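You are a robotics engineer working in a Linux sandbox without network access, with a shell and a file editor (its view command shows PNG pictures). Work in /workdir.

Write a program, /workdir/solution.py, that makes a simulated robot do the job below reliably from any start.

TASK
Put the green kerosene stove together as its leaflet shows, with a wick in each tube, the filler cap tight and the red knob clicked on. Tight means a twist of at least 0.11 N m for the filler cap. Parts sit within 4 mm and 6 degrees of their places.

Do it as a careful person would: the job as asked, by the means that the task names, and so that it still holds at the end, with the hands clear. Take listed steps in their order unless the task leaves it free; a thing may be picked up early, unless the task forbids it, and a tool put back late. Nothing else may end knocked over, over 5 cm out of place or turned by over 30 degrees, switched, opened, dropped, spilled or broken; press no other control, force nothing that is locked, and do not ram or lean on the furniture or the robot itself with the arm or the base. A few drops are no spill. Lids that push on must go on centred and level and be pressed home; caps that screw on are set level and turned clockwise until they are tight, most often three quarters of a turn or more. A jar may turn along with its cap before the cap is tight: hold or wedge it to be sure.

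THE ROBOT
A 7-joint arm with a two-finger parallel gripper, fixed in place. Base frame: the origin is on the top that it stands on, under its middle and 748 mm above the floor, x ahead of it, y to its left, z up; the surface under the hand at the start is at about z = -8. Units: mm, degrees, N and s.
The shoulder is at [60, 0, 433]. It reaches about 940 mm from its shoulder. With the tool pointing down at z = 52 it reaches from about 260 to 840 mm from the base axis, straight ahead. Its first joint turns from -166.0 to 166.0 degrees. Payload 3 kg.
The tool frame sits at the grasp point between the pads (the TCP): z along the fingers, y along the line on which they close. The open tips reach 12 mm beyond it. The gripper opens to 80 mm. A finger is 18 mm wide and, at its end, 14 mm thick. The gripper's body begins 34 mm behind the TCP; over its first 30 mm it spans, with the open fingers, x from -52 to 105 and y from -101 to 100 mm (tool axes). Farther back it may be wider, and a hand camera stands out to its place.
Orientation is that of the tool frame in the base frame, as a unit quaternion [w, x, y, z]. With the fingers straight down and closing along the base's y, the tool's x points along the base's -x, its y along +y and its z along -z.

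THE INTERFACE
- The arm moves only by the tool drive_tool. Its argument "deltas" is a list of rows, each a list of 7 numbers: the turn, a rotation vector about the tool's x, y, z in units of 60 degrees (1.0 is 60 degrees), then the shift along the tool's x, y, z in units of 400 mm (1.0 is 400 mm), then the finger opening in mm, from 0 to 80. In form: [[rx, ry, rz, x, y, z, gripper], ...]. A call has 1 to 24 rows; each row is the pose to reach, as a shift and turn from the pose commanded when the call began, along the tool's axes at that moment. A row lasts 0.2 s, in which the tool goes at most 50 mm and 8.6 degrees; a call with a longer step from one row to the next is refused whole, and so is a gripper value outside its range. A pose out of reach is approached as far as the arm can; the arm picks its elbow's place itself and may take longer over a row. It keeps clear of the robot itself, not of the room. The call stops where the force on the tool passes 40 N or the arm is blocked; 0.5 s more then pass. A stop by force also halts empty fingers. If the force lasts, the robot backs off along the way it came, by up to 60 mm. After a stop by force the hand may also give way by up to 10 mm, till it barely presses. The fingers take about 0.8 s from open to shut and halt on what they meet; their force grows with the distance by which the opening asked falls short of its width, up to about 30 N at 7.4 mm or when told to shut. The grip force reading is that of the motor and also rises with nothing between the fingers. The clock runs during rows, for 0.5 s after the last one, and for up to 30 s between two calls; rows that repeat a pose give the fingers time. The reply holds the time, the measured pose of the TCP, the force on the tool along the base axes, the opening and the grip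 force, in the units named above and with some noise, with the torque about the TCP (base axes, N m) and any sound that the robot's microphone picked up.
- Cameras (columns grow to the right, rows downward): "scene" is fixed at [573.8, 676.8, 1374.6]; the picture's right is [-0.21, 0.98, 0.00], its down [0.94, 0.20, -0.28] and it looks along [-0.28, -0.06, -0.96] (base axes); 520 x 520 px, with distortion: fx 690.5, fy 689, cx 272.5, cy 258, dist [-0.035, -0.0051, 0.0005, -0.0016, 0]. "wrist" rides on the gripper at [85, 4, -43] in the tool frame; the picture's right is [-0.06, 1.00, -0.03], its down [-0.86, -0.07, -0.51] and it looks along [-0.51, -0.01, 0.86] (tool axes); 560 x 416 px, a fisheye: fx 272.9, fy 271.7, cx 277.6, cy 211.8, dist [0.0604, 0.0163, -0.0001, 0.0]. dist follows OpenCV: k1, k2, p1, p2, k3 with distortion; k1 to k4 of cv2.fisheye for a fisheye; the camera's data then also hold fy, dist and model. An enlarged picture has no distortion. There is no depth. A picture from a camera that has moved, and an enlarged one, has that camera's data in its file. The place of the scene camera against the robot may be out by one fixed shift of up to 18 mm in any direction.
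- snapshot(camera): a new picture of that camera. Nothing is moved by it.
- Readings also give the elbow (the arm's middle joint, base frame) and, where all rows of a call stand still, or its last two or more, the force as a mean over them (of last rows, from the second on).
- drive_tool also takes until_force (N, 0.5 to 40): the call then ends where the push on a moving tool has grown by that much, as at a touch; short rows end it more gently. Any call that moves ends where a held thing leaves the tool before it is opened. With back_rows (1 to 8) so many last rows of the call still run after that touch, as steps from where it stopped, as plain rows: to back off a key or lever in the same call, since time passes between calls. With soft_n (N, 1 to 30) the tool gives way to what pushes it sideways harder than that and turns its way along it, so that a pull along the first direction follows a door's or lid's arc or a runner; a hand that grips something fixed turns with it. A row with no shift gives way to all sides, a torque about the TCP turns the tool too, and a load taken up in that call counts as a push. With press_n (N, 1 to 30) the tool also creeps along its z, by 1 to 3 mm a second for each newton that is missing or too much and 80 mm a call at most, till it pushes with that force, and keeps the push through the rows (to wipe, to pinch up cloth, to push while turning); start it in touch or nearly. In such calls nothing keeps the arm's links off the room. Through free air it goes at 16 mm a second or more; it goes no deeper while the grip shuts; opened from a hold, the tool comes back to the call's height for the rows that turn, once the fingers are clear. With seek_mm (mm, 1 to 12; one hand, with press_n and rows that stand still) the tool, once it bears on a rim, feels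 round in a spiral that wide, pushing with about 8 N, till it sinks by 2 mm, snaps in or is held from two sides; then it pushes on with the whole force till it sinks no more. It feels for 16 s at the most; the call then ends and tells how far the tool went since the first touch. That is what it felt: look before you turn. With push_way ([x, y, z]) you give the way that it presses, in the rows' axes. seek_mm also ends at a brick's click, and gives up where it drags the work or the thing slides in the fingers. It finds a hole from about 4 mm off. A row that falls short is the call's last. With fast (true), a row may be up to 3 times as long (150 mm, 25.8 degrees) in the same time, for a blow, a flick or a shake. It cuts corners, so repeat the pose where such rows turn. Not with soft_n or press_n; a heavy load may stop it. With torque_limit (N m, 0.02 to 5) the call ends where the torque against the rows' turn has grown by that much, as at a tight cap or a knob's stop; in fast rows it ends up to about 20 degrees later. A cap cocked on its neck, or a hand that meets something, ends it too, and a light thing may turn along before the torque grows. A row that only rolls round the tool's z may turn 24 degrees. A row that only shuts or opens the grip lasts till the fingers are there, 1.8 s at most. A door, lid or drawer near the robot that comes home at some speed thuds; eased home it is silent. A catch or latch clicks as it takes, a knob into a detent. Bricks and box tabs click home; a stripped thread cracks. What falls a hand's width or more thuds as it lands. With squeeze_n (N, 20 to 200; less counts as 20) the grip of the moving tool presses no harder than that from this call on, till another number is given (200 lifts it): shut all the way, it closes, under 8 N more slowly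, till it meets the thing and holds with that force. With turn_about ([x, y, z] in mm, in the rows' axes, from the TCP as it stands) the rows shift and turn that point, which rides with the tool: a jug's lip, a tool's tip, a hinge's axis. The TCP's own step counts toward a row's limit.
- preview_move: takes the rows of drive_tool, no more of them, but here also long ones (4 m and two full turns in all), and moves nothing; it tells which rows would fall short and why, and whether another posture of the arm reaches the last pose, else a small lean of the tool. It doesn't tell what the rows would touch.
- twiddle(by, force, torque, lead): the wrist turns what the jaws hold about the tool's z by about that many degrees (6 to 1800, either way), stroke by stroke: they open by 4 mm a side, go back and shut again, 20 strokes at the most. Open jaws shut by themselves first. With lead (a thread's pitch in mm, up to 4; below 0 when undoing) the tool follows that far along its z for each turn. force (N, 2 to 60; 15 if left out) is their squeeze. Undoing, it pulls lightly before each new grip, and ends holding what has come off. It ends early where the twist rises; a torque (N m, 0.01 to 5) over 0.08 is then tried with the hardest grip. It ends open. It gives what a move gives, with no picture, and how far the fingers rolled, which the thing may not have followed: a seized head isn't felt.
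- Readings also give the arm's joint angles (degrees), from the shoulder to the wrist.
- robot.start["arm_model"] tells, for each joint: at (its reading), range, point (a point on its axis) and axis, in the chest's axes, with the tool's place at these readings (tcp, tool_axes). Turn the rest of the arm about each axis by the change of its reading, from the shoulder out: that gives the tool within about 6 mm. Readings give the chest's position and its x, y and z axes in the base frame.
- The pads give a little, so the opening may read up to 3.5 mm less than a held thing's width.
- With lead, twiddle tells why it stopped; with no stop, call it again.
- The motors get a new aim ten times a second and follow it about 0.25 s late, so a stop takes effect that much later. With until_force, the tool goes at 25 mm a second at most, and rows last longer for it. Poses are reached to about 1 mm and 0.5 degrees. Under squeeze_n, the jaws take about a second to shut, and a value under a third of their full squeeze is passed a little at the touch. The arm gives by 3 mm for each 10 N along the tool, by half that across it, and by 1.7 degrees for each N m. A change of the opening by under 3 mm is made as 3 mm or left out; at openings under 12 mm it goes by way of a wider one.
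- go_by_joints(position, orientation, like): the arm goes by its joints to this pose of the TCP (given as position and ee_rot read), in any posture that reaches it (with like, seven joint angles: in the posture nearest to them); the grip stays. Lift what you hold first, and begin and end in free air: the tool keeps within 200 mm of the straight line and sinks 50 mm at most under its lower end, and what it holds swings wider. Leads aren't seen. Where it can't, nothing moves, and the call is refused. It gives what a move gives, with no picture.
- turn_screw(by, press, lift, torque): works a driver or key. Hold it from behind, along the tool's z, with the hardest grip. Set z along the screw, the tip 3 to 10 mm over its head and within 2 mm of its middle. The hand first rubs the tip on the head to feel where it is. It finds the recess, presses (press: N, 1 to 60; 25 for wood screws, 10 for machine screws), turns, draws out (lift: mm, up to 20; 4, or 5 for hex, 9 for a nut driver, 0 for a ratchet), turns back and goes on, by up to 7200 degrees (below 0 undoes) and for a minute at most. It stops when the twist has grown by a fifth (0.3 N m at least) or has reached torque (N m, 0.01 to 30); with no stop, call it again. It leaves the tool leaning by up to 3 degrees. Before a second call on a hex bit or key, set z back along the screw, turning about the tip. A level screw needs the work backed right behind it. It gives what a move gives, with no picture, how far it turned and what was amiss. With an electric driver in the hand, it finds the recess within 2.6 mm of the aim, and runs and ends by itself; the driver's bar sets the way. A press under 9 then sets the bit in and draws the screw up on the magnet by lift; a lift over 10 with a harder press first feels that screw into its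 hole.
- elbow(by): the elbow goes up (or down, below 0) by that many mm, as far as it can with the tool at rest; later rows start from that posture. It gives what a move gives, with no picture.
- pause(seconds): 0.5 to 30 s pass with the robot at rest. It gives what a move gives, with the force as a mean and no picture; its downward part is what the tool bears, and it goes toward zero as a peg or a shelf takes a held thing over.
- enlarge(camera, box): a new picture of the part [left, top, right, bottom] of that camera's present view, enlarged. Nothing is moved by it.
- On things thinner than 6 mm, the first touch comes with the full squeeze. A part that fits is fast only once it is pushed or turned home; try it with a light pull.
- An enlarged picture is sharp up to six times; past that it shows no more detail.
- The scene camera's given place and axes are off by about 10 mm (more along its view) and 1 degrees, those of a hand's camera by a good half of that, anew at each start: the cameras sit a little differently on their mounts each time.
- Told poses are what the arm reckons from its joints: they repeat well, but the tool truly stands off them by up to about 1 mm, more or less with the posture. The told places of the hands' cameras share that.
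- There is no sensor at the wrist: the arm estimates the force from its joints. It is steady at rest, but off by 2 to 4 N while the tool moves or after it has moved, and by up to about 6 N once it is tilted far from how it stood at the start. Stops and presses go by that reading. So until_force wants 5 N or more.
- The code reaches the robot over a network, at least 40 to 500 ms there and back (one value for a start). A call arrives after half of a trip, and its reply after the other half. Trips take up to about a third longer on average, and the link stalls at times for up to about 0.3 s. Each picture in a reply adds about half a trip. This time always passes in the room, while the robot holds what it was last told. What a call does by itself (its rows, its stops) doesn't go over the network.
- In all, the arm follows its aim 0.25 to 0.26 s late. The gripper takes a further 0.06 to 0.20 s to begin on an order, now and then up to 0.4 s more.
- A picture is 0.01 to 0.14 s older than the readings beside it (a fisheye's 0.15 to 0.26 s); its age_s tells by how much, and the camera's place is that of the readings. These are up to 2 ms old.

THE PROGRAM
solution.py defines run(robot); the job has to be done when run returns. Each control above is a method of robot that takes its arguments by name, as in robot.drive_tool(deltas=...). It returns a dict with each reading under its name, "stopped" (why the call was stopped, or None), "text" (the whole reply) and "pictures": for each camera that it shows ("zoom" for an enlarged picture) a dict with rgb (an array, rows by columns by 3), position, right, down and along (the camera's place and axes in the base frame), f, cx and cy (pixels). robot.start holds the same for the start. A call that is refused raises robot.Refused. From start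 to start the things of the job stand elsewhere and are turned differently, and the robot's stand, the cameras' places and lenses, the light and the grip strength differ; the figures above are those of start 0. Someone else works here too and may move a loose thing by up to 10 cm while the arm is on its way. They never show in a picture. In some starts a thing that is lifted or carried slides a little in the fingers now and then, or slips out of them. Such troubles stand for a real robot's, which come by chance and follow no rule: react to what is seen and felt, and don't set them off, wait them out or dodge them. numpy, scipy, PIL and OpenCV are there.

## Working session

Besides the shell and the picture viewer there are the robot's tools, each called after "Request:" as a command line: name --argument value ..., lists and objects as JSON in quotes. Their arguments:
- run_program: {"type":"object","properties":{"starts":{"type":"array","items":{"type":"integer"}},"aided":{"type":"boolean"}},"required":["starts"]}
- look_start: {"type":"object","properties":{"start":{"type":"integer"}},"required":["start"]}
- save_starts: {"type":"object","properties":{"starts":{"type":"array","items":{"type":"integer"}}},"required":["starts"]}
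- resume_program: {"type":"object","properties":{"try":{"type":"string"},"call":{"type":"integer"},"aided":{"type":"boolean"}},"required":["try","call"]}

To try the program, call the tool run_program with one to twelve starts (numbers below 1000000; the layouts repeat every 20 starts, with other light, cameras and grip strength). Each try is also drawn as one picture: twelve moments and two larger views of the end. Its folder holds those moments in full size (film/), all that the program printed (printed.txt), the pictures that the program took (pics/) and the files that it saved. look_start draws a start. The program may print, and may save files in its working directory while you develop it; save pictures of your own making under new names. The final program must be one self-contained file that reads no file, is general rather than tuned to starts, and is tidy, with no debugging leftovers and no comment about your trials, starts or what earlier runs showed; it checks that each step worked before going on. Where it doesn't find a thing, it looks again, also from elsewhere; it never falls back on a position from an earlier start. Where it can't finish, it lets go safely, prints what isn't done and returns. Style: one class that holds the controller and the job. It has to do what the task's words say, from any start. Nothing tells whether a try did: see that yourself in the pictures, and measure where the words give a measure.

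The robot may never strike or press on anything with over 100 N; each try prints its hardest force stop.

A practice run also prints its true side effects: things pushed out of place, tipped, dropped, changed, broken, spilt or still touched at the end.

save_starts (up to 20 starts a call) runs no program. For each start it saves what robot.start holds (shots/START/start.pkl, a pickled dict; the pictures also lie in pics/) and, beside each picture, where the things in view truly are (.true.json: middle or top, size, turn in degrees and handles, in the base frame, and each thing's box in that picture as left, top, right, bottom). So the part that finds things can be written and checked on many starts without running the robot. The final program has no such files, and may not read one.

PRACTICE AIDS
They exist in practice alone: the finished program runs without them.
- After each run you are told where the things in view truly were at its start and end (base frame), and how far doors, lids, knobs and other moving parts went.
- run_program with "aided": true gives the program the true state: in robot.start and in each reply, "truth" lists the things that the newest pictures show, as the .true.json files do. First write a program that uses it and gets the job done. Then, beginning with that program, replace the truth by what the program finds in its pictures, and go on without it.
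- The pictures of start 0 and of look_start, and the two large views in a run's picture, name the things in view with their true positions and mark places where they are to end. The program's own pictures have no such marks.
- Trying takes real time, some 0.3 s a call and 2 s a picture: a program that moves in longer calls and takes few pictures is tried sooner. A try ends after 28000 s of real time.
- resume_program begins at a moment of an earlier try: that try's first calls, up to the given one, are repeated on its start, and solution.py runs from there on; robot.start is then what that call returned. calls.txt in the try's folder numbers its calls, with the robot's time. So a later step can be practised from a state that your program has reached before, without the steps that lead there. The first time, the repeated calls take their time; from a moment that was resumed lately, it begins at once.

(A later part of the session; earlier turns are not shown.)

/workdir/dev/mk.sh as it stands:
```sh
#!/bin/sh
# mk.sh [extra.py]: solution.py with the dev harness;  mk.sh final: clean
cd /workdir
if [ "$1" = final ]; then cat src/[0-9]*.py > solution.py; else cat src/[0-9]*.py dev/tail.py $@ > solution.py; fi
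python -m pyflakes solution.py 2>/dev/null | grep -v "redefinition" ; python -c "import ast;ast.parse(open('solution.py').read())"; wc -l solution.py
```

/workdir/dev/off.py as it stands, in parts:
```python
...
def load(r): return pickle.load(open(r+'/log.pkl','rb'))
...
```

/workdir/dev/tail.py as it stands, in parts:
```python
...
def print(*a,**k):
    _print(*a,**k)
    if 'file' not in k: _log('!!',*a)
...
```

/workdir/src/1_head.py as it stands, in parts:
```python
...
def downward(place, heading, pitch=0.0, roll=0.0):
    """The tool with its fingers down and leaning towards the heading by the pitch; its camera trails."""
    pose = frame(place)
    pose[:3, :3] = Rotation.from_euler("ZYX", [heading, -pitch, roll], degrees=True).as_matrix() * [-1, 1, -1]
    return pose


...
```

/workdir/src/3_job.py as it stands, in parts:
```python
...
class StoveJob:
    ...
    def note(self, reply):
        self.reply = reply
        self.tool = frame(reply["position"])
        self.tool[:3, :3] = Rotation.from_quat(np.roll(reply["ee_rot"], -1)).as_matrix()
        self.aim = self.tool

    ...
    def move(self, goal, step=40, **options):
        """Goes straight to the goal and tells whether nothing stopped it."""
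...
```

```bash
cd /workdir && cat dev/off.py; ls runs dev; cat runs/013_start24/dev.txt | cut -c1-210 | sed -n 60,200p
```

```text
import pickle,glob,sys,time,os
os.environ.setdefault('OMP_NUM_THREADS','1'); os.environ.setdefault('OPENBLAS_NUM_THREADS','1')
for f in sorted(glob.glob('/workdir/src/[0-9]*.py')): exec(compile(open(f).read(),f,'exec'))
np.set_printoptions(precision=2,suppress=True,linewidth=170)
RUNS=sorted(glob.glob('runs/011_*')+glob.glob('runs/012_*'))
NM={'cap':'filler cap','knob':'wick knob','spreader':'flame spreader','stand':'pot stand','shield':'heat shield','outer':'outer flame sleeve','inner':'inner flame sleeve','wick':'stove wick','tank':'stove tank'}
def load(r): return pickle.load(open(r+'/log.pkl','rb'))
def overlay(view,model,pose,im=None,col=(255,255,0)):
    if im is None: im=np.ascontiguousarray(view.lens['rgb'][...,::-1])
    for u in project(view,carry(pose,outline(model,pose,view)[0])): cv2.circle(im,tuple(np.round(u*16).astype(int).tolist()),14,col,-1,cv2.LINE_AA,4)
    return im
def mont(ims,cols,out='v/a.png',s=1):
    h=max(i.shape[0] for i in ims); w=max(i.shape[1] for i in ims)
    ims=[cv2.copyMakeBorder(i,0,h-i.shape[0],0,w-i.shape[1],cv2.BORDER_CONSTANT) for i in ims]
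    while len(ims)%cols: ims.append(np.zeros_like(ims[0]))
    m=np.vstack([np.hstack(ims[k:k+cols]) for k in range(0,len(ims),cols)])
    cv2.imwrite(out,cv2.resize(m,None,fx=s,fy=s,interpolation=cv2.INTER_AREA))
def pmap(f,xs):
    import multiprocessing as mp
    cv2.setNumThreads(0)
    with mp.Pool(2) as p: return p.map(f,xs,1)
dev:
ba003.pkl
base.py
cal.pkl
e1.py
e2.py
e3.py
e4.py
e5.py
e6.py
e7.py
fit0.py
g1.py
g2.py
h.py
lg.py
mk.sh
mont.py
mt.py
off.py
pv.py
src_v0
t_cal.py
t_find.py
t_m.py
t_mv.py
t_ob.py
t_x.py
tab.py
tail.py
x1.py

runs:
002_start4
003_start10
004_start10
005_start10
006_start10
007_start10
008_start10
009_start10
011_start20
011_start21
011_start22
011_start23
011_start24
011_start25
011_start26
011_start27
011_start28
011_start29
012_start12
012_start30
012_start31
012_start32
012_start33
012_start34
012_start35
012_start36
012_start37
012_start38
012_start39
012_start5
013_start21
013_start24
013_start30
014_start10
   #30 find<survey stored wick 0.93 [221.4 582.8  -0.8] tilt 0.0  err [-0.6 -0.2 -0. ] tilt 0 
   #30 find<survey stored wick 0.97 [193.7 610.1  -0.8] tilt 0.0  err [-1.3  0.1 -0. ] tilt 0 
   #30 find<survey stored wick 0.98 [194.  555.1  -0.8] tilt 0.0  err [-1.   0.1 -0. ] tilt 0 
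   #30 find<survey stored wick 0.98 [166.3 582.5  -0.8] tilt 0.0  err [-0.7  0.5 -0. ] tilt 0 
   #30 find<survey stored wick 0.98 [166.  637.5  -0.8] tilt 0.0  err [-1.  -0.5 -0. ] tilt 0 
   #30 find<survey stored wick 0.97 [138.6 609.8  -0.8] tilt 0.0  err [-0.4 -0.2 -0. ] tilt 0 
   #30 find<survey stored wick 0.54 [152.  595.1  -0.8] tilt 0.0  err [ 13.  -14.9  -0. ] tilt 0 
   #30 find<survey stored wick 0.49 [199.3 595.3  -0.8] tilt 0.0  err [  4.3 -14.7  -0. ] tilt 0 
   #30 find<survey stored wick 0.46 [223.4 573.1  -0.8] tilt 0.0  err [ 1.4 -9.9 -0. ] tilt 0 
   #30 find<survey stored wick 0.49 [199.5 548.   -0.8] tilt 0.0  err [ 4.5 -7.  -0. ] tilt 0 
   #30 find<survey stored wick 0.42 [178.7 619.4  -0.8] tilt 0.0  err [-16.3   9.4  -0. ] tilt 0 
   #30 find<survey stored wick 0.51 [175.9 571.6  -0.8] tilt 0.0  err [  8.9 -10.4  -0. ] tilt 0 
66 t120 fly<inspect<find  [412.4 301.3 195.6] h70 F [-1.6  0.3  1.9] Mz 0.21 g 80.0 0.0 el710
   #31 find<survey spreader 0.90 [419.9 326.1  -6.2] tilt 0.0  err [-1.1  0.1 -0.2] tilt 0 
   #31 find<survey spreader 0.34 [416.1 318.3  -6.2] tilt 0.0  err [-4.9 -7.7 -0.2] tilt 0 
68 t124 fly<inspect<find  [286.7 452.5 195.8] h90 F [-1.9  0.4  0.6] Mz 0.17 g 80.0 0.1 el698
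   #32 find<survey knob 0.96 [288.4 477.5  -6.2] tilt 0.0  err [-0.6  0.5  0.1] tilt 0 
   #32 find<survey knob 0.31 [287.9 467.6  -6.2] tilt 0.0  err [-1.1 -9.4  0.1] tilt 0 
70 t130 fly<inspect<find  [649.2  78.5 196.2] h50 F [-1.3 -1.4  0.9] Mz 0.05 g 80.0 0.1 el639
   #33 find<survey cap 0.35 [662.9 102.   -6.2] tilt 0.0  err [ 117.9 -124.     0.3] tilt 0 
   #33 find<survey cap 0.33 [662.   91.9  -6.2] tilt 0.0  err [ 117.  -134.1    0.3] tilt 0 
72 t133 fly<inspect<find  [681.1  80.4 196. ] h130 F [-0.9 -1.4  1.3] Mz 0.02 g 80.0 0.1 el640
   #34 find<survey cap 0.36 [662.6 102.7  -6.2] tilt 0.0  err [ 117.6 -123.3    0.3] tilt 0 
   #34 find<survey cap 0.45 [672.3  92.2  -6.2] tilt 0.0  err [ 127.3 -133.8    0.3] tilt 0 
74 t135 fly<inspect<find  [727.6 -46.1 196.2] h110 F [-4.6  1.3  1. ] Mz 0.16 g 80.0 0.0 el607
   #35 find<survey cap 0.34 [718.1 -18.4  -6.2] tilt 0.0  err [ 173.1 -244.4    0.3] tilt 0 
   #35 find<survey cap 0.30 [726.1 -33.2  -6.2] tilt 0.0  err [ 181.1 -259.2    0.3] tilt 0 
76 t139 fly<inspect<find  [697.  -36.8 195.5] h30 F [ 1.3 -1.3  1.5] Mz 0.18 g 80.0 0.1 el603
   #36 find<survey cap 0.37 [719.2 -20.2  -6.2] tilt 0.0  err [ 174.2 -246.2    0.3] tilt 0 
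   #36 find<survey cap 0.41 [711.  -24.   -6.2] tilt 0.0  err [ 166.  -250.     0.3] tilt 0 
78 t142 fly<inspect<find  [535.9 201.2 196.1] h70 F [-0.4 -1.1  0.8] Mz 0.05 g 80.0 0.1 el684
   #37 find<survey cap 0.86 [544.1 226.2  -6.2] tilt 0.0  err [-0.9  0.2  0.3] tilt 0 
   #37 find<survey cap 0.35 [541.8 217.2  -6.2] tilt 0.0  err [-3.2 -8.8  0.3] tilt 0 
  > plan_grip cap merit 16.0 turn -0 tilt 0
80 t144 fly<pick  [543.9 226.1 158.5] h70 F [-0.7 -0.3  2.4] Mz 0.3 g 42.0 0.1 el656
   #38 confirm<pick cap 0.97 [544.2 226.4  -6.2] tilt 0.0  err [-0.8  0.4  0.3] tilt 0 
82 t149 feel<lower<pick  [544.1 226.2  51.7] h70 F [-1.1  0.1  1.3] Mz 0.1 g 42.0 0.1 el585
   #39 confirm<pick cap 0.94 [544.4 225.9  -6.2] tilt 0.0  err [-0.6 -0.1  0.3] tilt 0 
84 t152 feel<lower<pick  [544.  225.7  12.1] h70 F [-2.1  0.   1.3] Mz 0.03 g 42.0 0.1 el556
85 t153 open_to<pick  [544.  225.7  12.1] h70 F [-2.1  0.   1.4] Mz 0.03 g 26.9 29.1 el556
86 t155 pick  [544.  225.5  42. ] h70 F [-2.7 -2.1 -0.2] Mz -0.02 g 26.9 29.1 el577
87 t157 rise<fly<place  [544.1 225.8 165.1] h70 F [-1.4 -1.3  0.7] Mz -0.12 g 26.9 28.9 el659
88 t161 fly<place  [180.8 497.3 166.2] h89 F [-1.1 -1.2  0.6] Mz 0.12 g 26.9 29.2 el680
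   #40 track_load<line_up cap 1.00 [180.9 499.  147.3] tilt 0.3  err [-1.1  1.  -1.3] tilt 0 slide [-1.2  0.1  0.5] [-0.  -0.1 -0. ]
   #40 track_load<line_up cap 1.00 [180.8 499.3 147.1] tilt 0.4  err [-1.1  1.2 -1.4] tilt 0 slide [-1.4  0.1  0.6] [-0.1 -0.2 -0. ]
   #40 track_tank<line_up tank 0.86 [118.1 447.   -6.2] tilt 0.0 yaw 128.7 err [ 0.1 -0.  -0.4] tilt 0 yaw -0.3 
90 t163 fly<place  [181.3 496.4 166.4] h89 F [-1.1 -0.1  0.7] Mz 0.13 g 26.9 29.0 el680
91 t167 feel<lower<place  [180.9 495.8  88.3] h89 F [-1.  -1.6  0.6] Mz 0.15 g 26.9 29.0 el631
   #41 track_load<line_up cap 1.00 [181.1 497.3  69.3] tilt 0.2  err [-0.9  1.3 -0.3] tilt 0 slide [ 0.1  0.  -0. ] [ 0.1 -0.   0. ]
   #41 track_load<line_up cap 1.00 [181.1 497.5  69.2] tilt 0.2  err [-1.   1.5 -0.4] tilt 0 slide [-0.1  0.   0.1] [ 0.1 -0.  -0. ]
   #41 track_tank<line_up tank 0.81 [118.  447.2  -6.2] tilt 0.0 yaw 128.7 err [-0.   0.2 -0.4] tilt 0 yaw -0.3 
93 t168 settle<place  [180.9 495.7  88.2] h89 F [-0.9 -1.5  1. ] Mz 0.17 g 26.9 28.7 el631
94 t170 settle<place  [180.8 495.8  88. ] h89 F [-0.1 -1.2  0.8] Mz 0.17 g 26.9 28.7 el631
95 t171 settle<place  [180.5 495.8  87.7] h89 F [-0.2 -1.6  0.5] Mz 0.14 g 26.9 29.4 el631
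96 t172 feel<place  [180.6 495.8  74. ] h89 F [ 0.3 -0.9  0.9] Mz 0.27 g 26.9 28.7 el621 stopped in row 3: the force on the tool changed by as much a
97 t173 feel<place  [180.6 495.8  74. ] h89 F [ 0.2 -1.1  0.7] Mz 0.27 g 26.9 28.5 el621
98 t174 open_to<place  [180.6 495.7  73.9] h89 F [ 0.1 -1.2  0.4] Mz 0.28 g 34.8 0.0 el621
99 t176 tighten<place  [180.6 495.8 104.2] h89 F [-2.6  1.1 -1.6] Mz -0.02 g 34.8 0.0 el642
100 t181 tighten<place  [179.4 497.8 106.4] h-103 F [-0.8 -1.4  0.5] Mz 0.06 g 34.8 0.1 el658
101 t182 tighten<place  [180.7 497.5 107.3] h-96 F [-3.  -0.9  2. ] Mz 0.08 g 34.8 0.0 el659
102 t185 feel<lower<tighten  [179.7 497.3  77. ] h-96 F [-1.2 -0.4  2.3] Mz 0.23 g 34.8 0.0 el638
103 t186 settle<tighten<place  [179.8 497.2  77. ] h-96 F [-1.1 -0.4  2.3] Mz 0.23 g 34.8 0.1 el638
104 t187 settle<tighten<place  [180.8 497.4  76.7] h-96 F [-1.9 -0.6  0.8] Mz 0.13 g 34.8 0.1 el638
105 t188 settle<tighten<place  [180.8 497.4  76.8] h-96 F [-1.9 -0.6  0.8] Mz 0.13 g 34.8 0.1 el638
106 t227 tighten<place twiddle [181.2 495.6  74.5] h71 F [-2.2  0.2  1.6] Mz 0.16 g 41.6 0.0 el636 fingers rolled: 596.0 strokes: 5 stopped: the twist at the wrist rose to the torque asked for
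107 t228 place  [181.1 495.8  99.5] h71 F [-2.7 -0.7  1.1] Mz -0.01 g 34.6 0.0 el654
108 t230 rise<fly<inspect  [181.  495.6 158.7] h71 F [-0.7 -0.5  0.4] Mz -0.11 g 34.6 0.0 el690
109 t232 fly<inspect<check  [119.9 413.8 268.8] h91 F [-1.5 -1.3  2.3] Mz -0.13 g 34.6 0.0 el755
   #42 track_tank<check tank 0.89 [118.2 446.   -6.2] tilt 0.0 yaw 128.2 err [-0.8  0.  -0.4] tilt 0 yaw 0.2 
   #42 check cap 0.95 [181.1 495.7  52.3] tilt 0.3  err [-0.9 -0.4 -0.3] tilt 0 
  > plan_grip knob merit 14.7 turn 71 tilt 0
111 t236 fly<pick  [288.  477.9 158. ] h180 F [-1.7  0.1  2.3] Mz 0.09 g 39.6 0.0 el683
   #43 confirm<pick knob 0.99 [288.1 477.3  -6.2] tilt 0.0  err [-0.9  0.3  0.1] tilt 0 
113 t242 feel<lower<pick  [288.5 477.5  52.5] h180 F [-2.3 -0.5  2.6] Mz 0.22 g 39.6 0.0 el614
   #44 confirm<pick knob 0.94 [288.3 477.5  -6.2] tilt 0.0  err [-0.7  0.5  0.1] tilt 0 
115 t244 feel<lower<pick  [289.  477.5  12.2] h180 F [-1.1 -0.7  1.5] Mz 0.22 g 39.6 0.1 el582
116 t246 open_to<pick  [289.  477.6  12.3] h180 F [-1.  -0.5  1.6] Mz 0.22 g 24.1 29.4 el582
117 t247 pick  [288.4 477.5  42.5] h180 F [-0.2  0.1 -0.7] Mz -0.06 g 24.1 28.8 el606
118 t249 rise<fly<place  [288.1 476.4 165.6] h180 F [-2.3 -1.  -0.3] Mz -0.1 g 24.1 28.8 el687
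119 t252 fly<place  [ 43.2 475.8 165. ] h-152 F [-1.2 -0.1  1.3] Mz 0.12 g 24.1 29.0 el705
   #45 track_load<line_up knob 0.93 [ 42.9 475.6 146.2] tilt 0.6  err [-1.2  0.6 -0.5] tilt 0 slide [0.2 0.  0.3] [ 0.2  0.6 -0. ]
   #45 track_load<line_up knob 0.93 [ 42.7 475.5 146.1] tilt 0.6  err [-1.3  0.5 -0.6] tilt 0 slide [-0.   0.   0.4] [ 0.1  0.5 -0. ]
   #45 track_tank<line_up tank 0.88 [118.2 446.6  -6.2] tilt 0.0 yaw 128.2 err [-0.8  0.6 -0.4] tilt 0 yaw 0.2 
121 t254 fly<place  [ 43.8 475.8 166.1] h-152 F [-1.9 -0.6  1.5] Mz 0.12 g 24.1 29.3 el706
122 t258 feel<lower<place  [ 43.6 476.7  89.6] h-152 F [-1.4  0.8  1.6] Mz 0.27 g 24.1 29.2 el658
   #46 track_load<line_up knob 0.95 [ 42.7 476.4  70.8] tilt 0.3  err [-1.2  0.4  0.1] tilt 1 slide [ 0.1  0.  -0.1] [ 0.1 -0.2 -0. ]
   #46 track_load<line_up knob 0.95 [ 42.3 476.2  70.6] tilt 0.5  err [-1.6  0.2 -0.1] tilt 1 slide [-0.3  0.   0.1] [ 0.1 -0.4 -0. ]
   #46 track_tank<line_up tank 0.86 [117.8 446.1  -6.2] tilt 0.0 yaw 128.2 err [-1.2  0.1 -0.4] tilt 0 yaw 0.2 
124 t259 settle<place  [ 43.6 476.6  89.7] h-152 F [-1.8  0.5  1.9] Mz 0.23 g 24.1 29.1 el658
125 t260 feel<place  [ 43.4 476.6  81.1] h-152 F [0.7 1.3 1.5] Mz 0.1 g 24.1 29.1 el652 stopped in row 2: the force on the tool passed its limit at 
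126 t262 feel<place  [ 43.5 477.   80.9] h-152 F [ 1.  -1.2  3.1] Mz 0.02 g 24.1 29.1 el652 stopped in row 2: the force on the tool changed by as much a
127 t264 click<place  [ 43.8 477.2  79.6] h-152 F [ 1.9 -4.1 11.4] Mz 0.16 g 24.1 29.2 el651
128 t266 click<place  [ 43.5 477.8  78.6] h-152 F [ 2.5 -7.5 19.9] Mz 0.22 g 24.1 29.2 el649
129 t268 click<place  [ 43.9 478.5  75.7] h-152 F [  2.9 -11.8  28.3] Mz 0.22 g 24.1 29.4 el647
!! red knob: it did not click
130 t270 withdraw  [ 42.7 478.1  94.8] h-152 F [-1.9 -0.5 -0.7] Mz 0.09 g 24.1 29.0 el661
131 t272 withdraw  [ 42.8 477.4 165.6] h-152 F [-2.3 -0.2  0.5] Mz 0.11 g 24.1 28.9 el704
132 t273 fly<place  [ 43.  476.8 165.6] h-152 F [-1.8  0.2  0.7] Mz 0.16 g 24.1 29.0 el705
   #47 track_load<line_up knob 0.97 [ 42.4 476.6 146.6] tilt 0.2  err [-0.6 -0.4 -0.1] tilt 1 slide [-0.2 -0.   0.2] [-0.3 -0.1  0. ]
   #47 track_load<line_up knob 0.97 [ 42.1 476.4 146.5] tilt 0.3  err [-0.9 -0.5 -0.2] tilt 1 slide [-0.5 -0.   0.4] [-0.3 -0.3  0. ]
   #47 track_tank<line_up tank 0.86 [117.3 447.2  -6.2] tilt 0.0 yaw 127.9 err [-0.7  0.2 -0.4] tilt 0 yaw -0.1 
134 t275 fly<place  [ 42.8 477.8 165.3] h-152 F [-1.5 -0.4  0.7] Mz 0.15 g 24.1 29.0 el704
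135 t278 feel<lower<place  [ 43.1 477.9  89.9] h-152 F [-0.6 -2.   2.8] Mz 0.24 g 24.1 29.0 el658
   #48 track_load<line_up knob 0.98 [ 42.2 477.7  71.1] tilt 0.3  err [-0.8 -0.3 -0.7] tilt 1 slide [ 0.  0. -0.] [ 0.  -0.1 -0. ]
   #48 track_load<line_up knob 0.98 [ 41.8 477.5  70.9] tilt 0.4  err [-1.1 -0.4 -0.8] tilt 1 slide [-0.3  0.   0.2] [ 0.  -0.2 -0. ]
   #48 track_tank<line_up tank 0.86 [117.2 446.9  -6.2] tilt 0.0 yaw 127.9 err [-0.8 -0.1 -0.4] tilt 0 yaw -0.1 
137 t280 feel<place  [ 42.8 478.4  80. ] h-152 F [-0.5  0.9  1.6] Mz 0.15 g 24.1 28.7 el650 stopped in row 3: the force on the tool changed by as much a
138 t282 feel<place  [ 43.1 478.8  79.7] h-152 F [-1.4 -0.3  2.3] Mz 0.12 g 24.1 29.1 el650 stopped in row 2: the force on the tool changed by as much a
139 t284 click<place  [ 43.5 480.   78.3] h-152 F [ 1.8 -2.7 13.2] Mz 0.14 g 24.1 28.7 el648
140 t286 click<place  [ 43.3 480.8  77. ] h-152 F [ 0.  -9.8 22.3] Mz 0.43 g 24.1 28.7 el646
141 t288 click<place  [ 43.7 481.4  75.4] h-152 F [ 2.3 -4.1 28.3] Mz 0.15 g 24.1 29.6 el645
!! red knob: it did not click
142 t290 withdraw  [ 42.4 479.4  94.4] h-152 F [-2.4  0.8  0.6] Mz 0.08 g 24.1 28.8 el660
143 t292 withdraw  [ 42.4 479.6 166.3] h-152 F [-1.6  0.8 -0.2] Mz 0.11 g 24.1 29.3 el704
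144 t294 fly<place  [ 42.7 477.  165.9] h168 F [ 0.6  0.2 -0.8] Mz 0.07 g 24.1 28.8 el705
   #49 track_load<line_up knob 0.93 [ 42.  477.2 146.8] tilt 0.6  err [-0.9  0.2  0.1] tilt 1 slide [ 0. -0.  0.] [-0.2 -0.4  0. ]
   #49 track_load<line_up knob 0.93 [ 42.  477.2 146.8] tilt 0.6  err [-0.9  0.2  0.1] tilt 1 slide [ 0. -0.  0.] [-0.2 -0.4  0. ]
   #49 track_tank<line_up tank 0.90 [116.7 448.3  -6.2] tilt 0.0 yaw 127.2 err [-0.3  0.3 -0.4] tilt 0 yaw 0.2 
146 t296 fly<place  [ 43.1 479.7 165.9] h167 F [ 0.  -1.7  0.2] Mz 0.12 g 24.1 29.1 el705
147 t299 feel<lower<place  [ 43.4 479.2  89.8] h167 F [-1.6 -0.6  1.2] Mz 0.27 g 24.1 28.6 el658
   #50 track_load<line_up knob 0.88 [ 42.5 479.5  70.9] tilt 0.3  err [-0.5  0.6 -0.8] tilt 1 slide [-0.3 -0.   0.1] [-0.1  0.  -0. ]
   #50 track_load<line_up knob 0.87 [ 41.5 479.7  70.5] tilt 0.5  err [-1.4  0.8 -1.2] tilt 1 slide [-1.1 -0.   0.6] [-0.2 -0.4  0. ]
   #50 track_tank<line_up tank 0.80 [116.2 448.4  -6.2] tilt 0.0 yaw 127.1 err [-0.8  0.4 -0.4] tilt 0 yaw 0.1 
149 t301 settle<place  [ 42.9 480.5  90.3] h167 F [-2.9 -1.5  1.2] Mz 0.13 g 24.1 28.9 el658
150 t302 settle<place  [ 42.9 480.3  90.2] h167 F [-2.9 -1.6  1.2] Mz 0.13 g 24.1 28.3 el658
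151 t303 settle<place  [ 42.3 478.8  90. ] h167 F [-2.8 -0.6  1.5] Mz 0.06 g 24.1 29.2 el658
152 t305 feel<place  [ 42.5 478.8  75.6] h167 F [-2.1 -0.2  3.8] Mz 0.06 g 24.1 28.5 el648 stopped in row 3: the force on the tool changed by as much a
153 t306 feel<place  [ 42.4 479.3  75.5] h167 F [-2.  -0.7  3.7] Mz 0.03 g 24.1 29.3 el647 stopped in row 2: the force on the tool changed by as much a
154 t308 click<place  [ 42.1 479.9  75.3] h167 F [-1.7 -4.2 12.1] Mz 0.02 g 24.1 28.9 el647
155 t311 click<place  [ 42.1 479.9  75.1] h167 F [-1.8 -7.3 19.8] Mz 0.01 g 24.1 28.9 el647
156 t313 click<place  [ 42.6 479.5  72.8] h167 F [ -1.9 -11.7  31.1] Mz 0.14 g 23.9 28.9 el645 heard: snap
157 t315 open_to<place  [ 42.  478.5  72.9] h167 F [-2.5 -0.7  0.6] Mz 0.09 g 31.9 0.0 el646
158 t317 place  [ 42.3 479.8  87.1] h167 F [ 0.3 -0.2 -2.8] Mz 0.13 g 31.9 0.1 el656
159 t318 rise<fly<inspect  [ 42.4 479.9 158.9] h167 F [-2.6  0.1 -1. ] Mz -0.02 g 31.9 0.0 el701
160 t320 fly<inspect<check  [144.9 431.3 269.5] h147 F [-2.4  0.3 -0.1] Mz -0.07 g 31.9 0.1 el752
   #51 track_tank<check tank 0.90 [116.1 447.7  -6.2] tilt 0.0 yaw 127.4 err [-0.9 -0.3 -0.4] tilt 0 yaw 0.4 
   #51 check knob 0.93 [ 41.5 478.8  55.5] tilt 0.2  err [-0.6 -0.2 -0.3] tilt 0 
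  > plan_grip wick merit 13.9 turn 54 tilt 0
  > plan_grip wick merit 11.3 turn 65 tilt 0
  > plan_grip wick merit 11.1 turn -21 tilt 0
  > plan_grip wick merit 12.1 turn 52 tilt 0
```

View /workdir/start0/pics/000_scene.png

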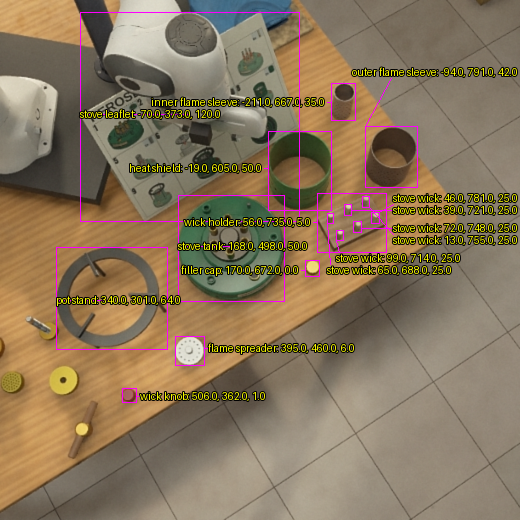

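```bash
cd /workdir && grep -n "track_load<line_up wick\|!!\|check wick" runs/013_start*/dev.txt | cut -c10-190 | awk 'NR%1==0' | head -70
```

```text
start21/dev.txt:186:   #52 track_load<line_up wick 0.89 [163.5 480.5 151. ] tilt 0.7  err [0.2 0.7 1.1] tilt 0 slide [-0.4  0.  -0.2] [-0.3  0.9  0. ]
start21/dev.txt:187:   #52 track_load<line_up wick 0.93 [162.6 480.8 149.7] tilt 2.1  err [-1.3  1.1 -0.2] tilt 0 slide [-2.5  0.1  1.2] [-0.3  2.3 -0. ]
start21/dev.txt:191:   #53 track_load<line_up wick 0.96 [162.9 481.2 120.4] tilt 0.7  err [-2.4  1.1 -0.5] tilt 2 slide [-0.8  0.1  0.5] [ 0.1  0.5 -0. ]
start21/dev.txt:192:   #53 track_load<line_up wick 0.85 [169.  479.2 121.4] tilt 5.3  err [1.7 0.  0.4] tilt 2 slide [ 1.3 -0.3 -0.6] [-0.5  5.2  0.1]
start21/dev.txt:203:   #54 check wick 0.68 [163.4 480.5  84.1] tilt 0.4  err [0.3 0.4 0.2] tilt 0 
start21/dev.txt:218:   #57 track_load<line_up wick 0.96 [129.5 490.  156.8] tilt 1.3  err [ 0.9 -0.4  0.9] tilt 0 slide [ 1.4 -0.1 -1.2] [-0.4 -1.5 -0. ]
start21/dev.txt:219:   #57 track_load<line_up wick 0.92 [129.5 490.  156.7] tilt 0.8  err [ 0.8 -0.2  0.8] tilt 0 slide [ 0.9  0.  -1.1] [-0.4 -1.  -0. ]
start21/dev.txt:223:   #58 track_load<line_up wick 0.92 [130.4 491.  121.3] tilt 0.9  err [ 0.6 -0.4  1.4] tilt 1 slide [ 0.8 -0.  -0.4] [-0.1 -0.6 -0. ]
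start21/dev.txt:224:   #58 track_load<line_up wick 0.91 [129.6 492.  119.1] tilt 4.1  err [-1.6  2.5 -0.9] tilt 1 slide [-4.8  0.2  1.9] [-0.   4.4 -0.1]
start21/dev.txt:231:!! wick: it did not go down to its seat
start21/dev.txt:235:   #59 track_load<line_up wick 1.00 [130.3 490.1 155.6] tilt 0.0  err [ 1.3 -0.9  1.7] tilt 3 slide [ 0.6 -0.  -0.3] [-0.  -0.2 -0. ]
start21/dev.txt:236:   #59 track_load<line_up wick 0.89 [130.1 490.3 155. ] tilt 3.5  err [0.2 0.6 1. ] tilt 3 slide [-2.7  0.   0.4] [-0.   3.3 -0. ]
start21/dev.txt:240:   #60 track_load<line_up wick 0.94 [130.2 490.4 121.5] tilt 0.7  err [ 1.2 -0.9  1.6] tilt 2 slide [ 0.3  0.1 -0.2] [ 0.2 -0.2  0. ]
start21/dev.txt:241:   #60 track_load<line_up wick 0.88 [133.3 485.5 121.3] tilt 8.9  err [ 2.  -2.   1.1] tilt 2 slide [-1.9 -0.1  0.9] [-0.3  9.2  0. ]
start21/dev.txt:250:!! wick: it did not go down to its seat
start21/dev.txt:254:   #61 track_load<line_up wick 0.98 [130.7 490.2 154.9] tilt 0.5  err [ 1.6 -0.6  2. ] tilt 3 slide [-0.  -0.1 -0. ] [-0.2  0.7 -0. ]
start21/dev.txt:255:   #61 track_load<line_up wick 0.87 [130.8 490.  154.9] tilt 3.5  err [0.9 0.4 2. ] tilt 3 slide [-2.3 -0.   0.1] [-0.1  3.6 -0. ]
start21/dev.txt:259:   #62 track_load<line_up wick 0.92 [129.7 490.9 121.3] tilt 0.5  err [ 1.7 -1.4  1.4] tilt 3 slide [ 0.2  0.1 -0.1] [ 0.1 -0.1  0. ]
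start21/dev.txt:260:   #62 track_load<line_up wick 0.87 [133.4 485.1 122.3] tilt 7.6  err [ 3.5 -3.9  2.1] tilt 3 slide [ 0.3 -0.2 -0.2] [-0.3  7.8 -0.1]
start21/dev.txt:266:!! wick: it did not go down to its seat
start21/dev.txt:270:   #63 track_load<line_up wick 1.00 [129.8 490.2 154.9] tilt 0.4  err [ 0.7 -1.6  2. ] tilt 4 slide [ 0.  -0.1 -0.1] [-0.2  0.6 -0. ]
start21/dev.txt:271:   #63 track_load<line_up wick 0.87 [129.9 490.1 154.8] tilt 3.5  err [-0.1 -0.5  1.9] tilt 4 slide [-2.5  0.1  0.2] [-0.   3.7  0. ]
start21/dev.txt:275:   #64 track_load<line_up wick 0.98 [129.3 490.9 121. ] tilt 0.1  err [ 1.3 -1.1  2.1] tilt 3 slide [-0. -0. -0.] [-0.   0.1 -0. ]
start21/dev.txt:276:   #64 track_load<line_up wick 0.90 [132.9 485.8 120.8] tilt 10.6  err [ 2.  -2.2  1.4] tilt 3 slide [-2.6  0.   1.6] [ 0.1 10.6 -0. ]
start21/dev.txt:285:!! wick: it did not go down to its seat
start21/dev.txt:288:!! Stopped: the wick could not be put on. Not done: wick, wick, wick, wick, wick, inner sleeve, spreader, outer sleeve, heat shield, pot stand
start24/dev.txt:154:!! red knob: it did not click
start24/dev.txt:171:!! red knob: it did not click
start24/dev.txt:212:   #54 track_load<line_up wick 0.97 [ 94.5 473.4 146.5] tilt 1.9  err [-0.7  0.6  0.2] tilt 0 slide [-0.1  0.  -0.4] [-0.1 -1.9  0. ]
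start24/dev.txt:213:   #54 track_load<line_up wick 0.99 [ 93.5 473.4 145.1] tilt 3.1  err [-3.8  0.6 -1.2] tilt 0 slide [-5.1  0.1  1.1] [-0.1  3.1 -0. ]
start24/dev.txt:217:   #55 track_load<line_up wick 0.91 [ 97.1 473.8 106.2] tilt 0.2  err [ 0.1  0.7 -0.1] tilt 2 slide [ 0.7  0.  -0.3] [ 0.1 -0.2  0. ]
start24/dev.txt:218:   #55 track_load<line_up wick 0.91 [103.7 473.4 106.4] tilt 11.5  err [ 1.8  0.6 -0.3] tilt 2 slide [-2.1 -0.1  0.4] [-0.2 11.5  0. ]
start24/dev.txt:229:   #56 check wick 0.65 [ 97.1 472.7  71.6] tilt 0.4  err [-0.8 -0.4 -0.6] tilt 0 
start24/dev.txt:244:   #59 track_load<line_up wick 1.00 [ 83.1 444.6 146.2] tilt 1.6  err [-0.6 -0.1 -0.1] tilt 0 slide [ 0.2  0.2 -0.2] [-0.1 -1.7  0. ]
start24/dev.txt:245:   #59 track_load<line_up wick 0.89 [ 84.4 440.4 149.9] tilt 6.0  err [-0.2 -1.1  3.5] tilt 0 slide [-1.8  0.1 -3.7] [-0.2  5.8  0. ]
start24/dev.txt:249:   #60 track_load<line_up wick 0.96 [ 85.3 443.8 105.9] tilt 0.4  err [ 0.2 -0.4 -0.4] tilt 2 slide [ 0.5  0.  -0.2] [ 0.2 -0.2  0. ]
start24/dev.txt:250:   #60 track_load<line_up wick 0.75 [ 87.9 434.  109.6] tilt 12.3  err [ 1.5 -4.8  2.8] tilt 2 slide [ 0.3 -0.3 -2.8] [-0.6 12.4  0. ]
start24/dev.txt:259:   #61 check wick 0.65 [ 84.5 443.7  71.6] tilt 0.7  err [-0.4  0.4 -0.6] tilt 0 
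start24/dev.txt:273:   #64 track_load<line_up wick 0.92 [102.9 419.2 146.4] tilt 1.9  err [-0.6  0.6 -0.9] tilt 1 slide [ 0.4  0.2 -0.4] [-0.5 -1.6 -0. ]
start24/dev.txt:274:   #64 track_load<line_up wick 0.92 [103.2 418.1 146.8] tilt 5.5  err [-1.2  2.5 -0.6] tilt 1 slide [-4.5  0.3 -0.7] [-0.4  5.6 -0.1]
start24/dev.txt:278:   #65 track_load<line_up wick 0.91 [104.4 417.4 106.1] tilt 0.6  err [-0.5 -0.9 -0.2] tilt 1 slide [ 0.9 -0.1 -0.4] [-0.1 -0.3 -0. ]
start24/dev.txt:279:   #65 track_load<line_up wick 0.92 [106.6 411.  106.6] tilt 10.5  err [ 0.2 -2.7 -0.1] tilt 1 slide [-1.6 -0.1 -0.2] [ 0.1 10.9  0. ]
start24/dev.txt:291:   #66 check wick 0.67 [104.1 418.1  71.8] tilt 0.5  err [-0.7 -0.  -0.5] tilt 0 
start24/dev.txt:304:   #69 track_load<line_up wick 0.96 [135.9 422.2 146.4] tilt 1.5  err [-0.5  0.1  0.1] tilt 0 slide [ 0.4  0.1 -0.3] [-0.2 -1.4 -0. ]
start24/dev.txt:305:   #69 track_load<line_up wick 0.95 [134.8 422.4 144.8] tilt 3.4  err [-3.6  0.8 -1.5] tilt 0 slide [-4.9  0.1  1.3] [-0.2  3.5 -0. ]
start24/dev.txt:309:   #70 track_load<line_up wick 0.97 [136.7 422.6 106.9] tilt 0.5  err [-0.1  0.6 -0.3] tilt 1 slide [ 0.9 -0.  -0.4] [ 0.1 -0.4  0. ]
start24/dev.txt:310:   #70 track_load<line_up wick 0.70 [145.4 420.4 109.4] tilt 13.9  err [2.7 0.  1.4] tilt 1 slide [-1.9 -0.4 -1.3] [-0.7 14.   0.1]
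start24/dev.txt:320:   #71 check wick 0.68 [135.3 422.1  71.7] tilt 0.8  err [-1.4  0.2 -0.5] tilt 0 
start24/dev.txt:332:   #74 track_load<line_up wick 1.00 [149.  452.5 146.8] tilt 1.8  err [-0.7 -0.2 -0.4] tilt 0 slide [ 0.8  0.  -0.4] [ 0.2 -2.   0. ]
start24/dev.txt:333:   #74 track_load<line_up wick 0.96 [148.7 453.3 145.5] tilt 2.9  err [-1.7  2.5 -1.8] tilt 0 slide [-4.   0.1  1. ] [ 0.2  2.7 -0. ]
start24/dev.txt:337:   #75 track_load<line_up wick 0.98 [148.4 451.4 105.8] tilt 0.6  err [-0.4 -0.8 -0.5] tilt 2 slide [ 0.9 -0.  -0.4] [-0.2 -0.2 -0. ]
start24/dev.txt:338:   #75 track_load<line_up wick 0.90 [150.2 445.7 105.7] tilt 10.8  err [-0.  -1.8 -1. ] tilt 2 slide [-2.4 -0.1  0.7] [-0.2 11.1  0. ]
start24/dev.txt:348:   #76 check wick 0.83 [148.1 451.6  71.5] tilt 0.5  err [-1.   0.4 -0.8] tilt 0 
start24/dev.txt:359:   #79 track_load<line_up wick 0.96 [127.5 478.  146.5] tilt 2.4  err [-0.8  0.3  0.2] tilt 1 slide [ 0.4 -0.  -0.2] [ 0.4 -1.9  0. ]
start24/dev.txt:360:   #79 track_load<line_up wick 0.69 [132.3 474.8 151.1] tilt 10.4  err [-0.5  0.1  4.5] tilt 1 slide [-4.2 -0.1 -4. ] [ 0.3 10.8 -0. ]
start24/dev.txt:364:   #80 track_load<line_up wick 0.93 [128.6 477.9 105.8] tilt 0.3  err [-0.4 -0.3 -0.5] tilt 2 slide [ 0.4  0.1 -0.1] [ 0.  -0.1  0. ]
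start24/dev.txt:365:   #80 track_load<line_up wick 0.81 [136.9 472.8 108.9] tilt 12.8  err [ 3.1 -2.4  2.1] tilt 2 slide [-0.4  0.1 -2. ] [ 0.4 12.9 -0. ]
start24/dev.txt:374:   #81 check wick 0.67 [128.7 477.1  71.7] tilt 0.5  err [-1.1 -0.9 -0.6] tilt 0 
start24/dev.txt:427:!! outer sleeve: it was not found
start24/dev.txt:465:!! outer sleeve: it was not found
start24/dev.txt:522:!! outer sleeve: it was not found
start24/dev.txt:558:!! outer sleeve: it was not found
start24/dev.txt:561:!! Stopped: the outer sleeve could not be put on. Not done: outer sleeve, heat shield, pot stand
start30/dev.txt:153:   #44 track_load<line_up wick 0.88 [409.  329.8 146.8] tilt 0.7  err [ 0.2  0.5 -0.5] tilt 0 slide [-0.5 -0.1  0. ] [-0.1 -0.7 -0. ]
start30/dev.txt:154:   #44 track_load<line_up wick 1.00 [408.3 330.7 145.2] tilt 3.5  err [-1.7  2.8 -2.2] tilt 0 slide [-5.1 -0.   1.8] [0.  3.5 0. ]
start30/dev.txt:158:   #45 track_load<line_up wick 0.96 [409.9 328.1 106.6] tilt 0.1  err [-2.1  2.1 -0.7] tilt 3 slide [ 0.5 -0.1 -0.3] [-0.1 -0.1  0. ]
start30/dev.txt:159:   #45 track_load<line_up wick 0.89 [413.8 322.9 108.1] tilt 3.0  err [ 1.2 -2.   0.8] tilt 3 slide [ 4.4 -0.3 -2.2] [-0.8  2.9  0.1]
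start30/dev.txt:166:!! wick: it did not go down to its seat
start30/dev.txt:170:   #46 track_load<line_up wick 0.95 [407.5 330.2 146.3] tilt 1.9  err [-2.   2.5 -2. ] tilt 6 slide [-0.9  0.1  0.6] [-0.  -1.9 -0. ]
start30/dev.txt:171:   #46 track_load<line_up wick 0.98 [406.9 330.9 145.4] tilt 0.4  err [-3.   3.7 -2.9] tilt 6 slide [-3.1  0.1  1.5] [ 0.1 -0.3 -0.1]
```

```bash
cd /workdir && cat dev/lg.py; python - <<'E'
import pickle
L=pickle.load(open('runs/009_start10/log.pkl','rb'))
print(type(L), len(L))
try:
    print([(i,l.get('tag')) for i,l in enumerate(L)])
except Exception as e: print(e)
E
```

```text
import sys,pickle,cv2,numpy as np,os,glob
# lg.py run cols idx...   (idx may be tag names)
run=sys.argv[1]
if not os.path.exists(run): run=sorted(glob.glob(f'runs/{run}*'))[-1]
L=pickle.load(open(run+'/log.pkl','rb'))['log']
cols=int(sys.argv[2]); sel=[]
for a in sys.argv[3:]:
    sel+= [int(a)] if a.lstrip('-').isdigit() else [i for i,l in enumerate(L) if l['tag']==a]
if not sel: print([(i,l['tag']) for i,l in enumerate(L)]); sys.exit()
ims=[]
for i in sel:
    im=np.ascontiguousarray(L[i]['pic']['rgb'][...,::-1]); cv2.putText(im,f"{i} {L[i]['tag']}",(4,18),0,0.7,(0,255,255),2); ims.append(im)
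h=max(i.shape[0] for i in ims); w=max(i.shape[1] for i in ims)
ims=[cv2.copyMakeBorder(i,0,h-i.shape[0],0,w-i.shape[1],cv2.BORDER_CONSTANT) for i in ims]
while len(ims)%cols: ims.append(np.zeros_like(ims[0]))
m=np.vstack([np.hstack(ims[k:k+cols]) for k in range(0,len(ims),cols)])
s=float(os.environ.get('S',1))
if s!=1: m=cv2.resize(m,None,fx=s,fy=s,interpolation=cv2.INTER_AREA)
cv2.imwrite(os.environ.get('O','v/a.png'),m)
<class 'dict'> 3
'str' object has no attribute 'get'
```

```bash
cd /workdir && python dev/lg.py 009 1; S=0.8 python dev/lg.py 009 3 wickin; O=v/b.png K=5 C=40 RAW=1 python dev/pv.py 013_start24 3 54 55 59 013_start21: 52 013_start30: 44 46
```

```text
[(0, 'wick grip'), (1, 'wick lift'), (2, 'wickin'), (3, 'wick over'), (4, 'wick on'), (5, 'wickin'), (6, 'wick over'), (7, 'wick on'), (8, 'wickin'), (9, 'wick over'), (10, 'wick on'), (11, 'wickin'), (12, 'wick over'), (13, 'wick on'), (14, 'wickin'), (15, 'wick over'), (16, 'wick on'), (17, 'wickin'), (18, 'wick over'), (19, 'wick on'), (20, 'tank'), (21, 'inner grip'), (22, 'inner lift'), (23, 'inner over'), (24, 'inner on'), (25, 'spreader grip'), (26, 'spreader lift'), (27, 'spreader over'), (28, 'spreader on'), (29, 'outer grip'), (30, 'outer lift'), (31, 'outer over'), (32, 'outer on'), (33, ''), (34, 'shield grip'), (35, 'shield lift'), (36, 'shield over'), (37, 'shield on'), (38, ''), (39, 'stand grip'), (40, 'stand lift'), (41, 'stand lift'), (42, 'stand over'), (43, 'stand on'), (44, ''), (45, 'end')]
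```

View /workdir/v/a.png

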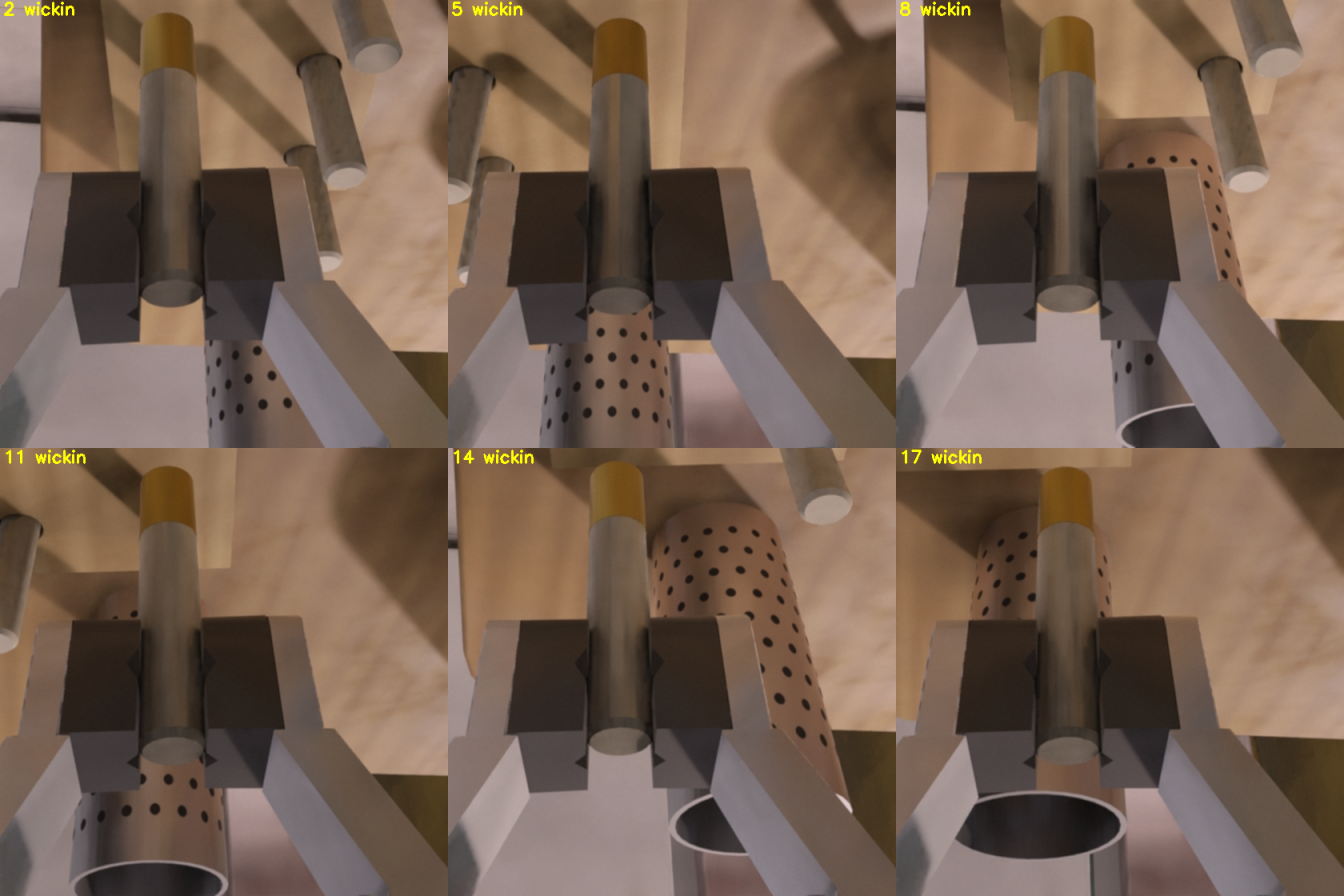

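View /workdir/v/b.png

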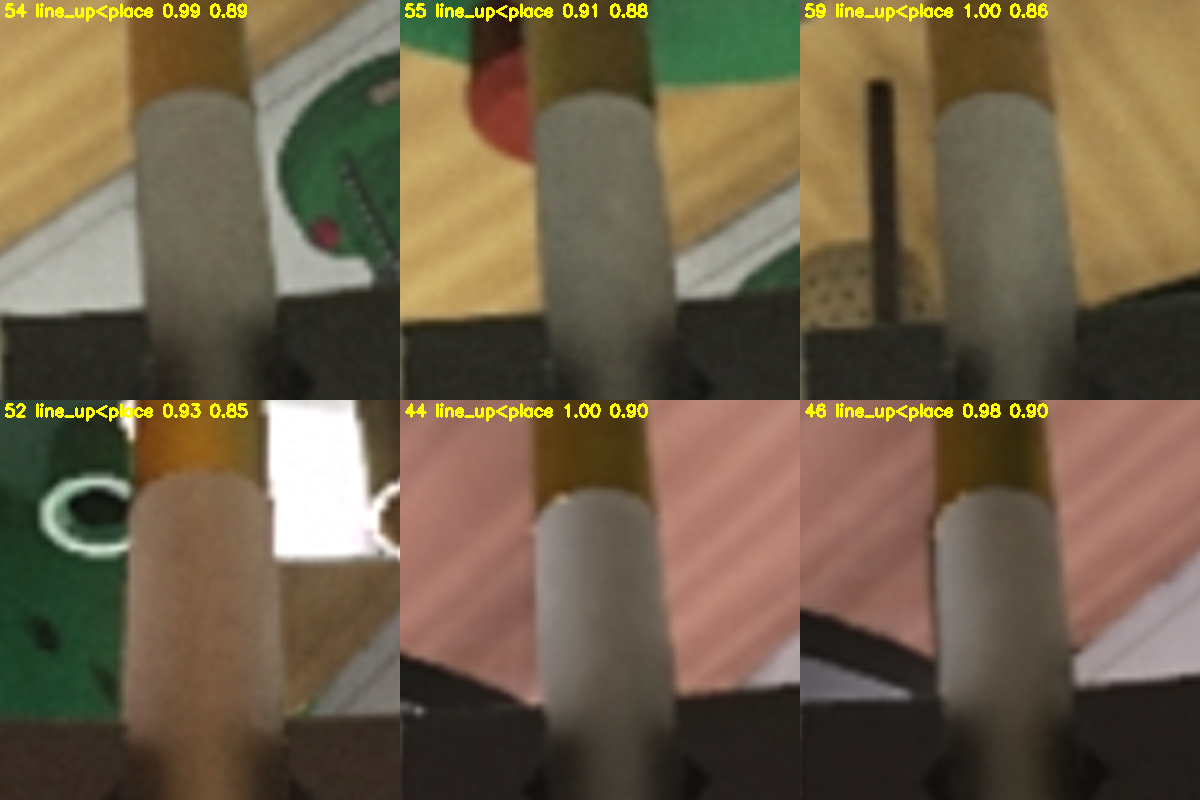

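```bash
cd /workdir && grep -h "twiddle" -B1 runs/013_start*/dev.txt | cut -c1-220; cat > dev/x2.py <<'E'
def _main(j):
    j.opening=35
    def tw(by,**k):
        j.note(j.robot.twiddle(by=by,**{**dict(force=20,torque=0.16,lead=2),**k})); j.opening=j.reply['finger_gap']
    def to(h):
        j.move(downward(j.aim[:3,3],h))
    tw(60); tw(60); to(200); tw(90); tw(45); to(40); tw(60); to(230); tw(115); to(230); tw(130); to(150); tw(60); to(150); tw(60); to(150); tw(30)
E
dev/mk.sh dev/x2.py
```

```text
102 t186 feel<lower<tighten  [230.2 425.3  88.4] h-173 F [-1.2 -1.   1.6] Mz -0.04 g 37.4 0.1 el555
103 t248 tighten<place twiddle [231.  425.6  85.2] h-132 F [-1.   2.3  1.7] Mz -0.04 g 0.0 13.6 el630 fingers rolled: 320.0 strokes: 4 stopped: the grip shut on nothing
--
105 t188 settle<tighten<place  [180.8 497.4  76.8] h-96 F [-1.9 -0.6  0.8] Mz 0.13 g 34.8 0.1 el638
106 t227 tighten<place twiddle [181.2 495.6  74.5] h71 F [-2.2  0.2  1.6] Mz 0.16 g 41.6 0.0 el636 fingers rolled: 596.0 strokes: 5 stopped: the twist at the wrist rose to the torque asked for
--
89 t150 settle<tighten<place  [493.9 311.8  77.6] h-125 F [-0.2  1.2 -0.6] Mz 0.14 g 34.5 0.1 el483
90 t199 tighten<place twiddle [492.8 310.1  74.1] h177 F [-1.  -1.  -0.4] Mz 0.14 g 42.2 0.0 el574 fingers rolled: 639.0 strokes: 6 stopped: the twist at the wrist rose to the torque asked for
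1073 solution.py
```

Request:
resume_program --try "013_start24" --call 105

```text
start 24: the program ran to its end; ended at 294 s after 19 calls; force stops 0; side effects: kero tank is still touched; picture: runs/015_start24/film.png
truly, at the start (base frame, mm): stove tank middle [118.0, 447.0, 48.0], turned 129.0 degrees; stove wick middle [222.0, 583.0, 24.0], turned 50.0 degrees; stove wick middle [195.0, 555.0, 24.0], turned 178.0 degrees; stove wick middle [195.0, 610.0, 24.0], turned -41.0 degrees; stove wick middle [167.0, 582.0, 24.0], turned -174.0 degrees; stove wick middle [167.0, 638.0, 24.0], turned -155.0 degrees; stove wick middle [139.0, 610.0, 24.0], turned -169.0 degrees; inner flame sleeve middle [37.0, 722.0, 33.0], turned 31.0 degrees; outer flame sleeve middle [-132.0, 699.0, 40.0], turned 107.0 degrees; flame spreader middle [421.0, 326.0, 7.0], turned 113.0 degrees; heat shield middle [288.0, 224.0, 47.0], turned 129.0 degrees; pot stand middle [-20.0, 600.0, 60.0], turned 160.0 degrees; filler cap middle [545.0, 226.0, 1.0], turned 22.0 degrees; wick knob middle [289.0, 477.0, 2.0], turned 35.0 degrees; plunger middle [348.0, 85.0, 53.0], turned -177.0 degrees; wick holder middle [181.0, 596.0, 6.0], turned 135.0 degrees
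truly, at the end (base frame, mm): stove tank middle [118.0, 446.0, 48.0], turned 128.0 degrees; stove wick middle [222.0, 583.0, 24.0], turned 50.0 degrees; stove wick middle [195.0, 555.0, 24.0], turned 178.0 degrees; stove wick middle [195.0, 610.0, 24.0], turned -41.0 degrees; stove wick middle [167.0, 582.0, 24.0], turned -174.0 degrees; stove wick middle [167.0, 638.0, 24.0], turned -155.0 degrees; stove wick middle [139.0, 610.0, 24.0], turned -169.0 degrees; inner flame sleeve middle [37.0, 722.0, 33.0], turned 31.0 degrees; outer flame sleeve middle [-132.0, 699.0, 40.0], turned 107.0 degrees; flame spreader middle [421.0, 326.0, 7.0], turned 113.0 degrees; heat shield middle [288.0, 224.0, 47.0], turned 129.0 degrees; pot stand middle [-20.0, 600.0, 60.0], turned 160.0 degrees; filler cap middle [181.0, 495.0, 60.0], turned 148.0 degrees; wick knob middle [289.0, 477.0, 2.0], turned 35.0 degrees; wick holder middle [181.0, 596.0, 6.0], turned 135.0 degrees; stove leaflet middle [-169.0, 401.0, 122.0], turned 131.0 degrees
```

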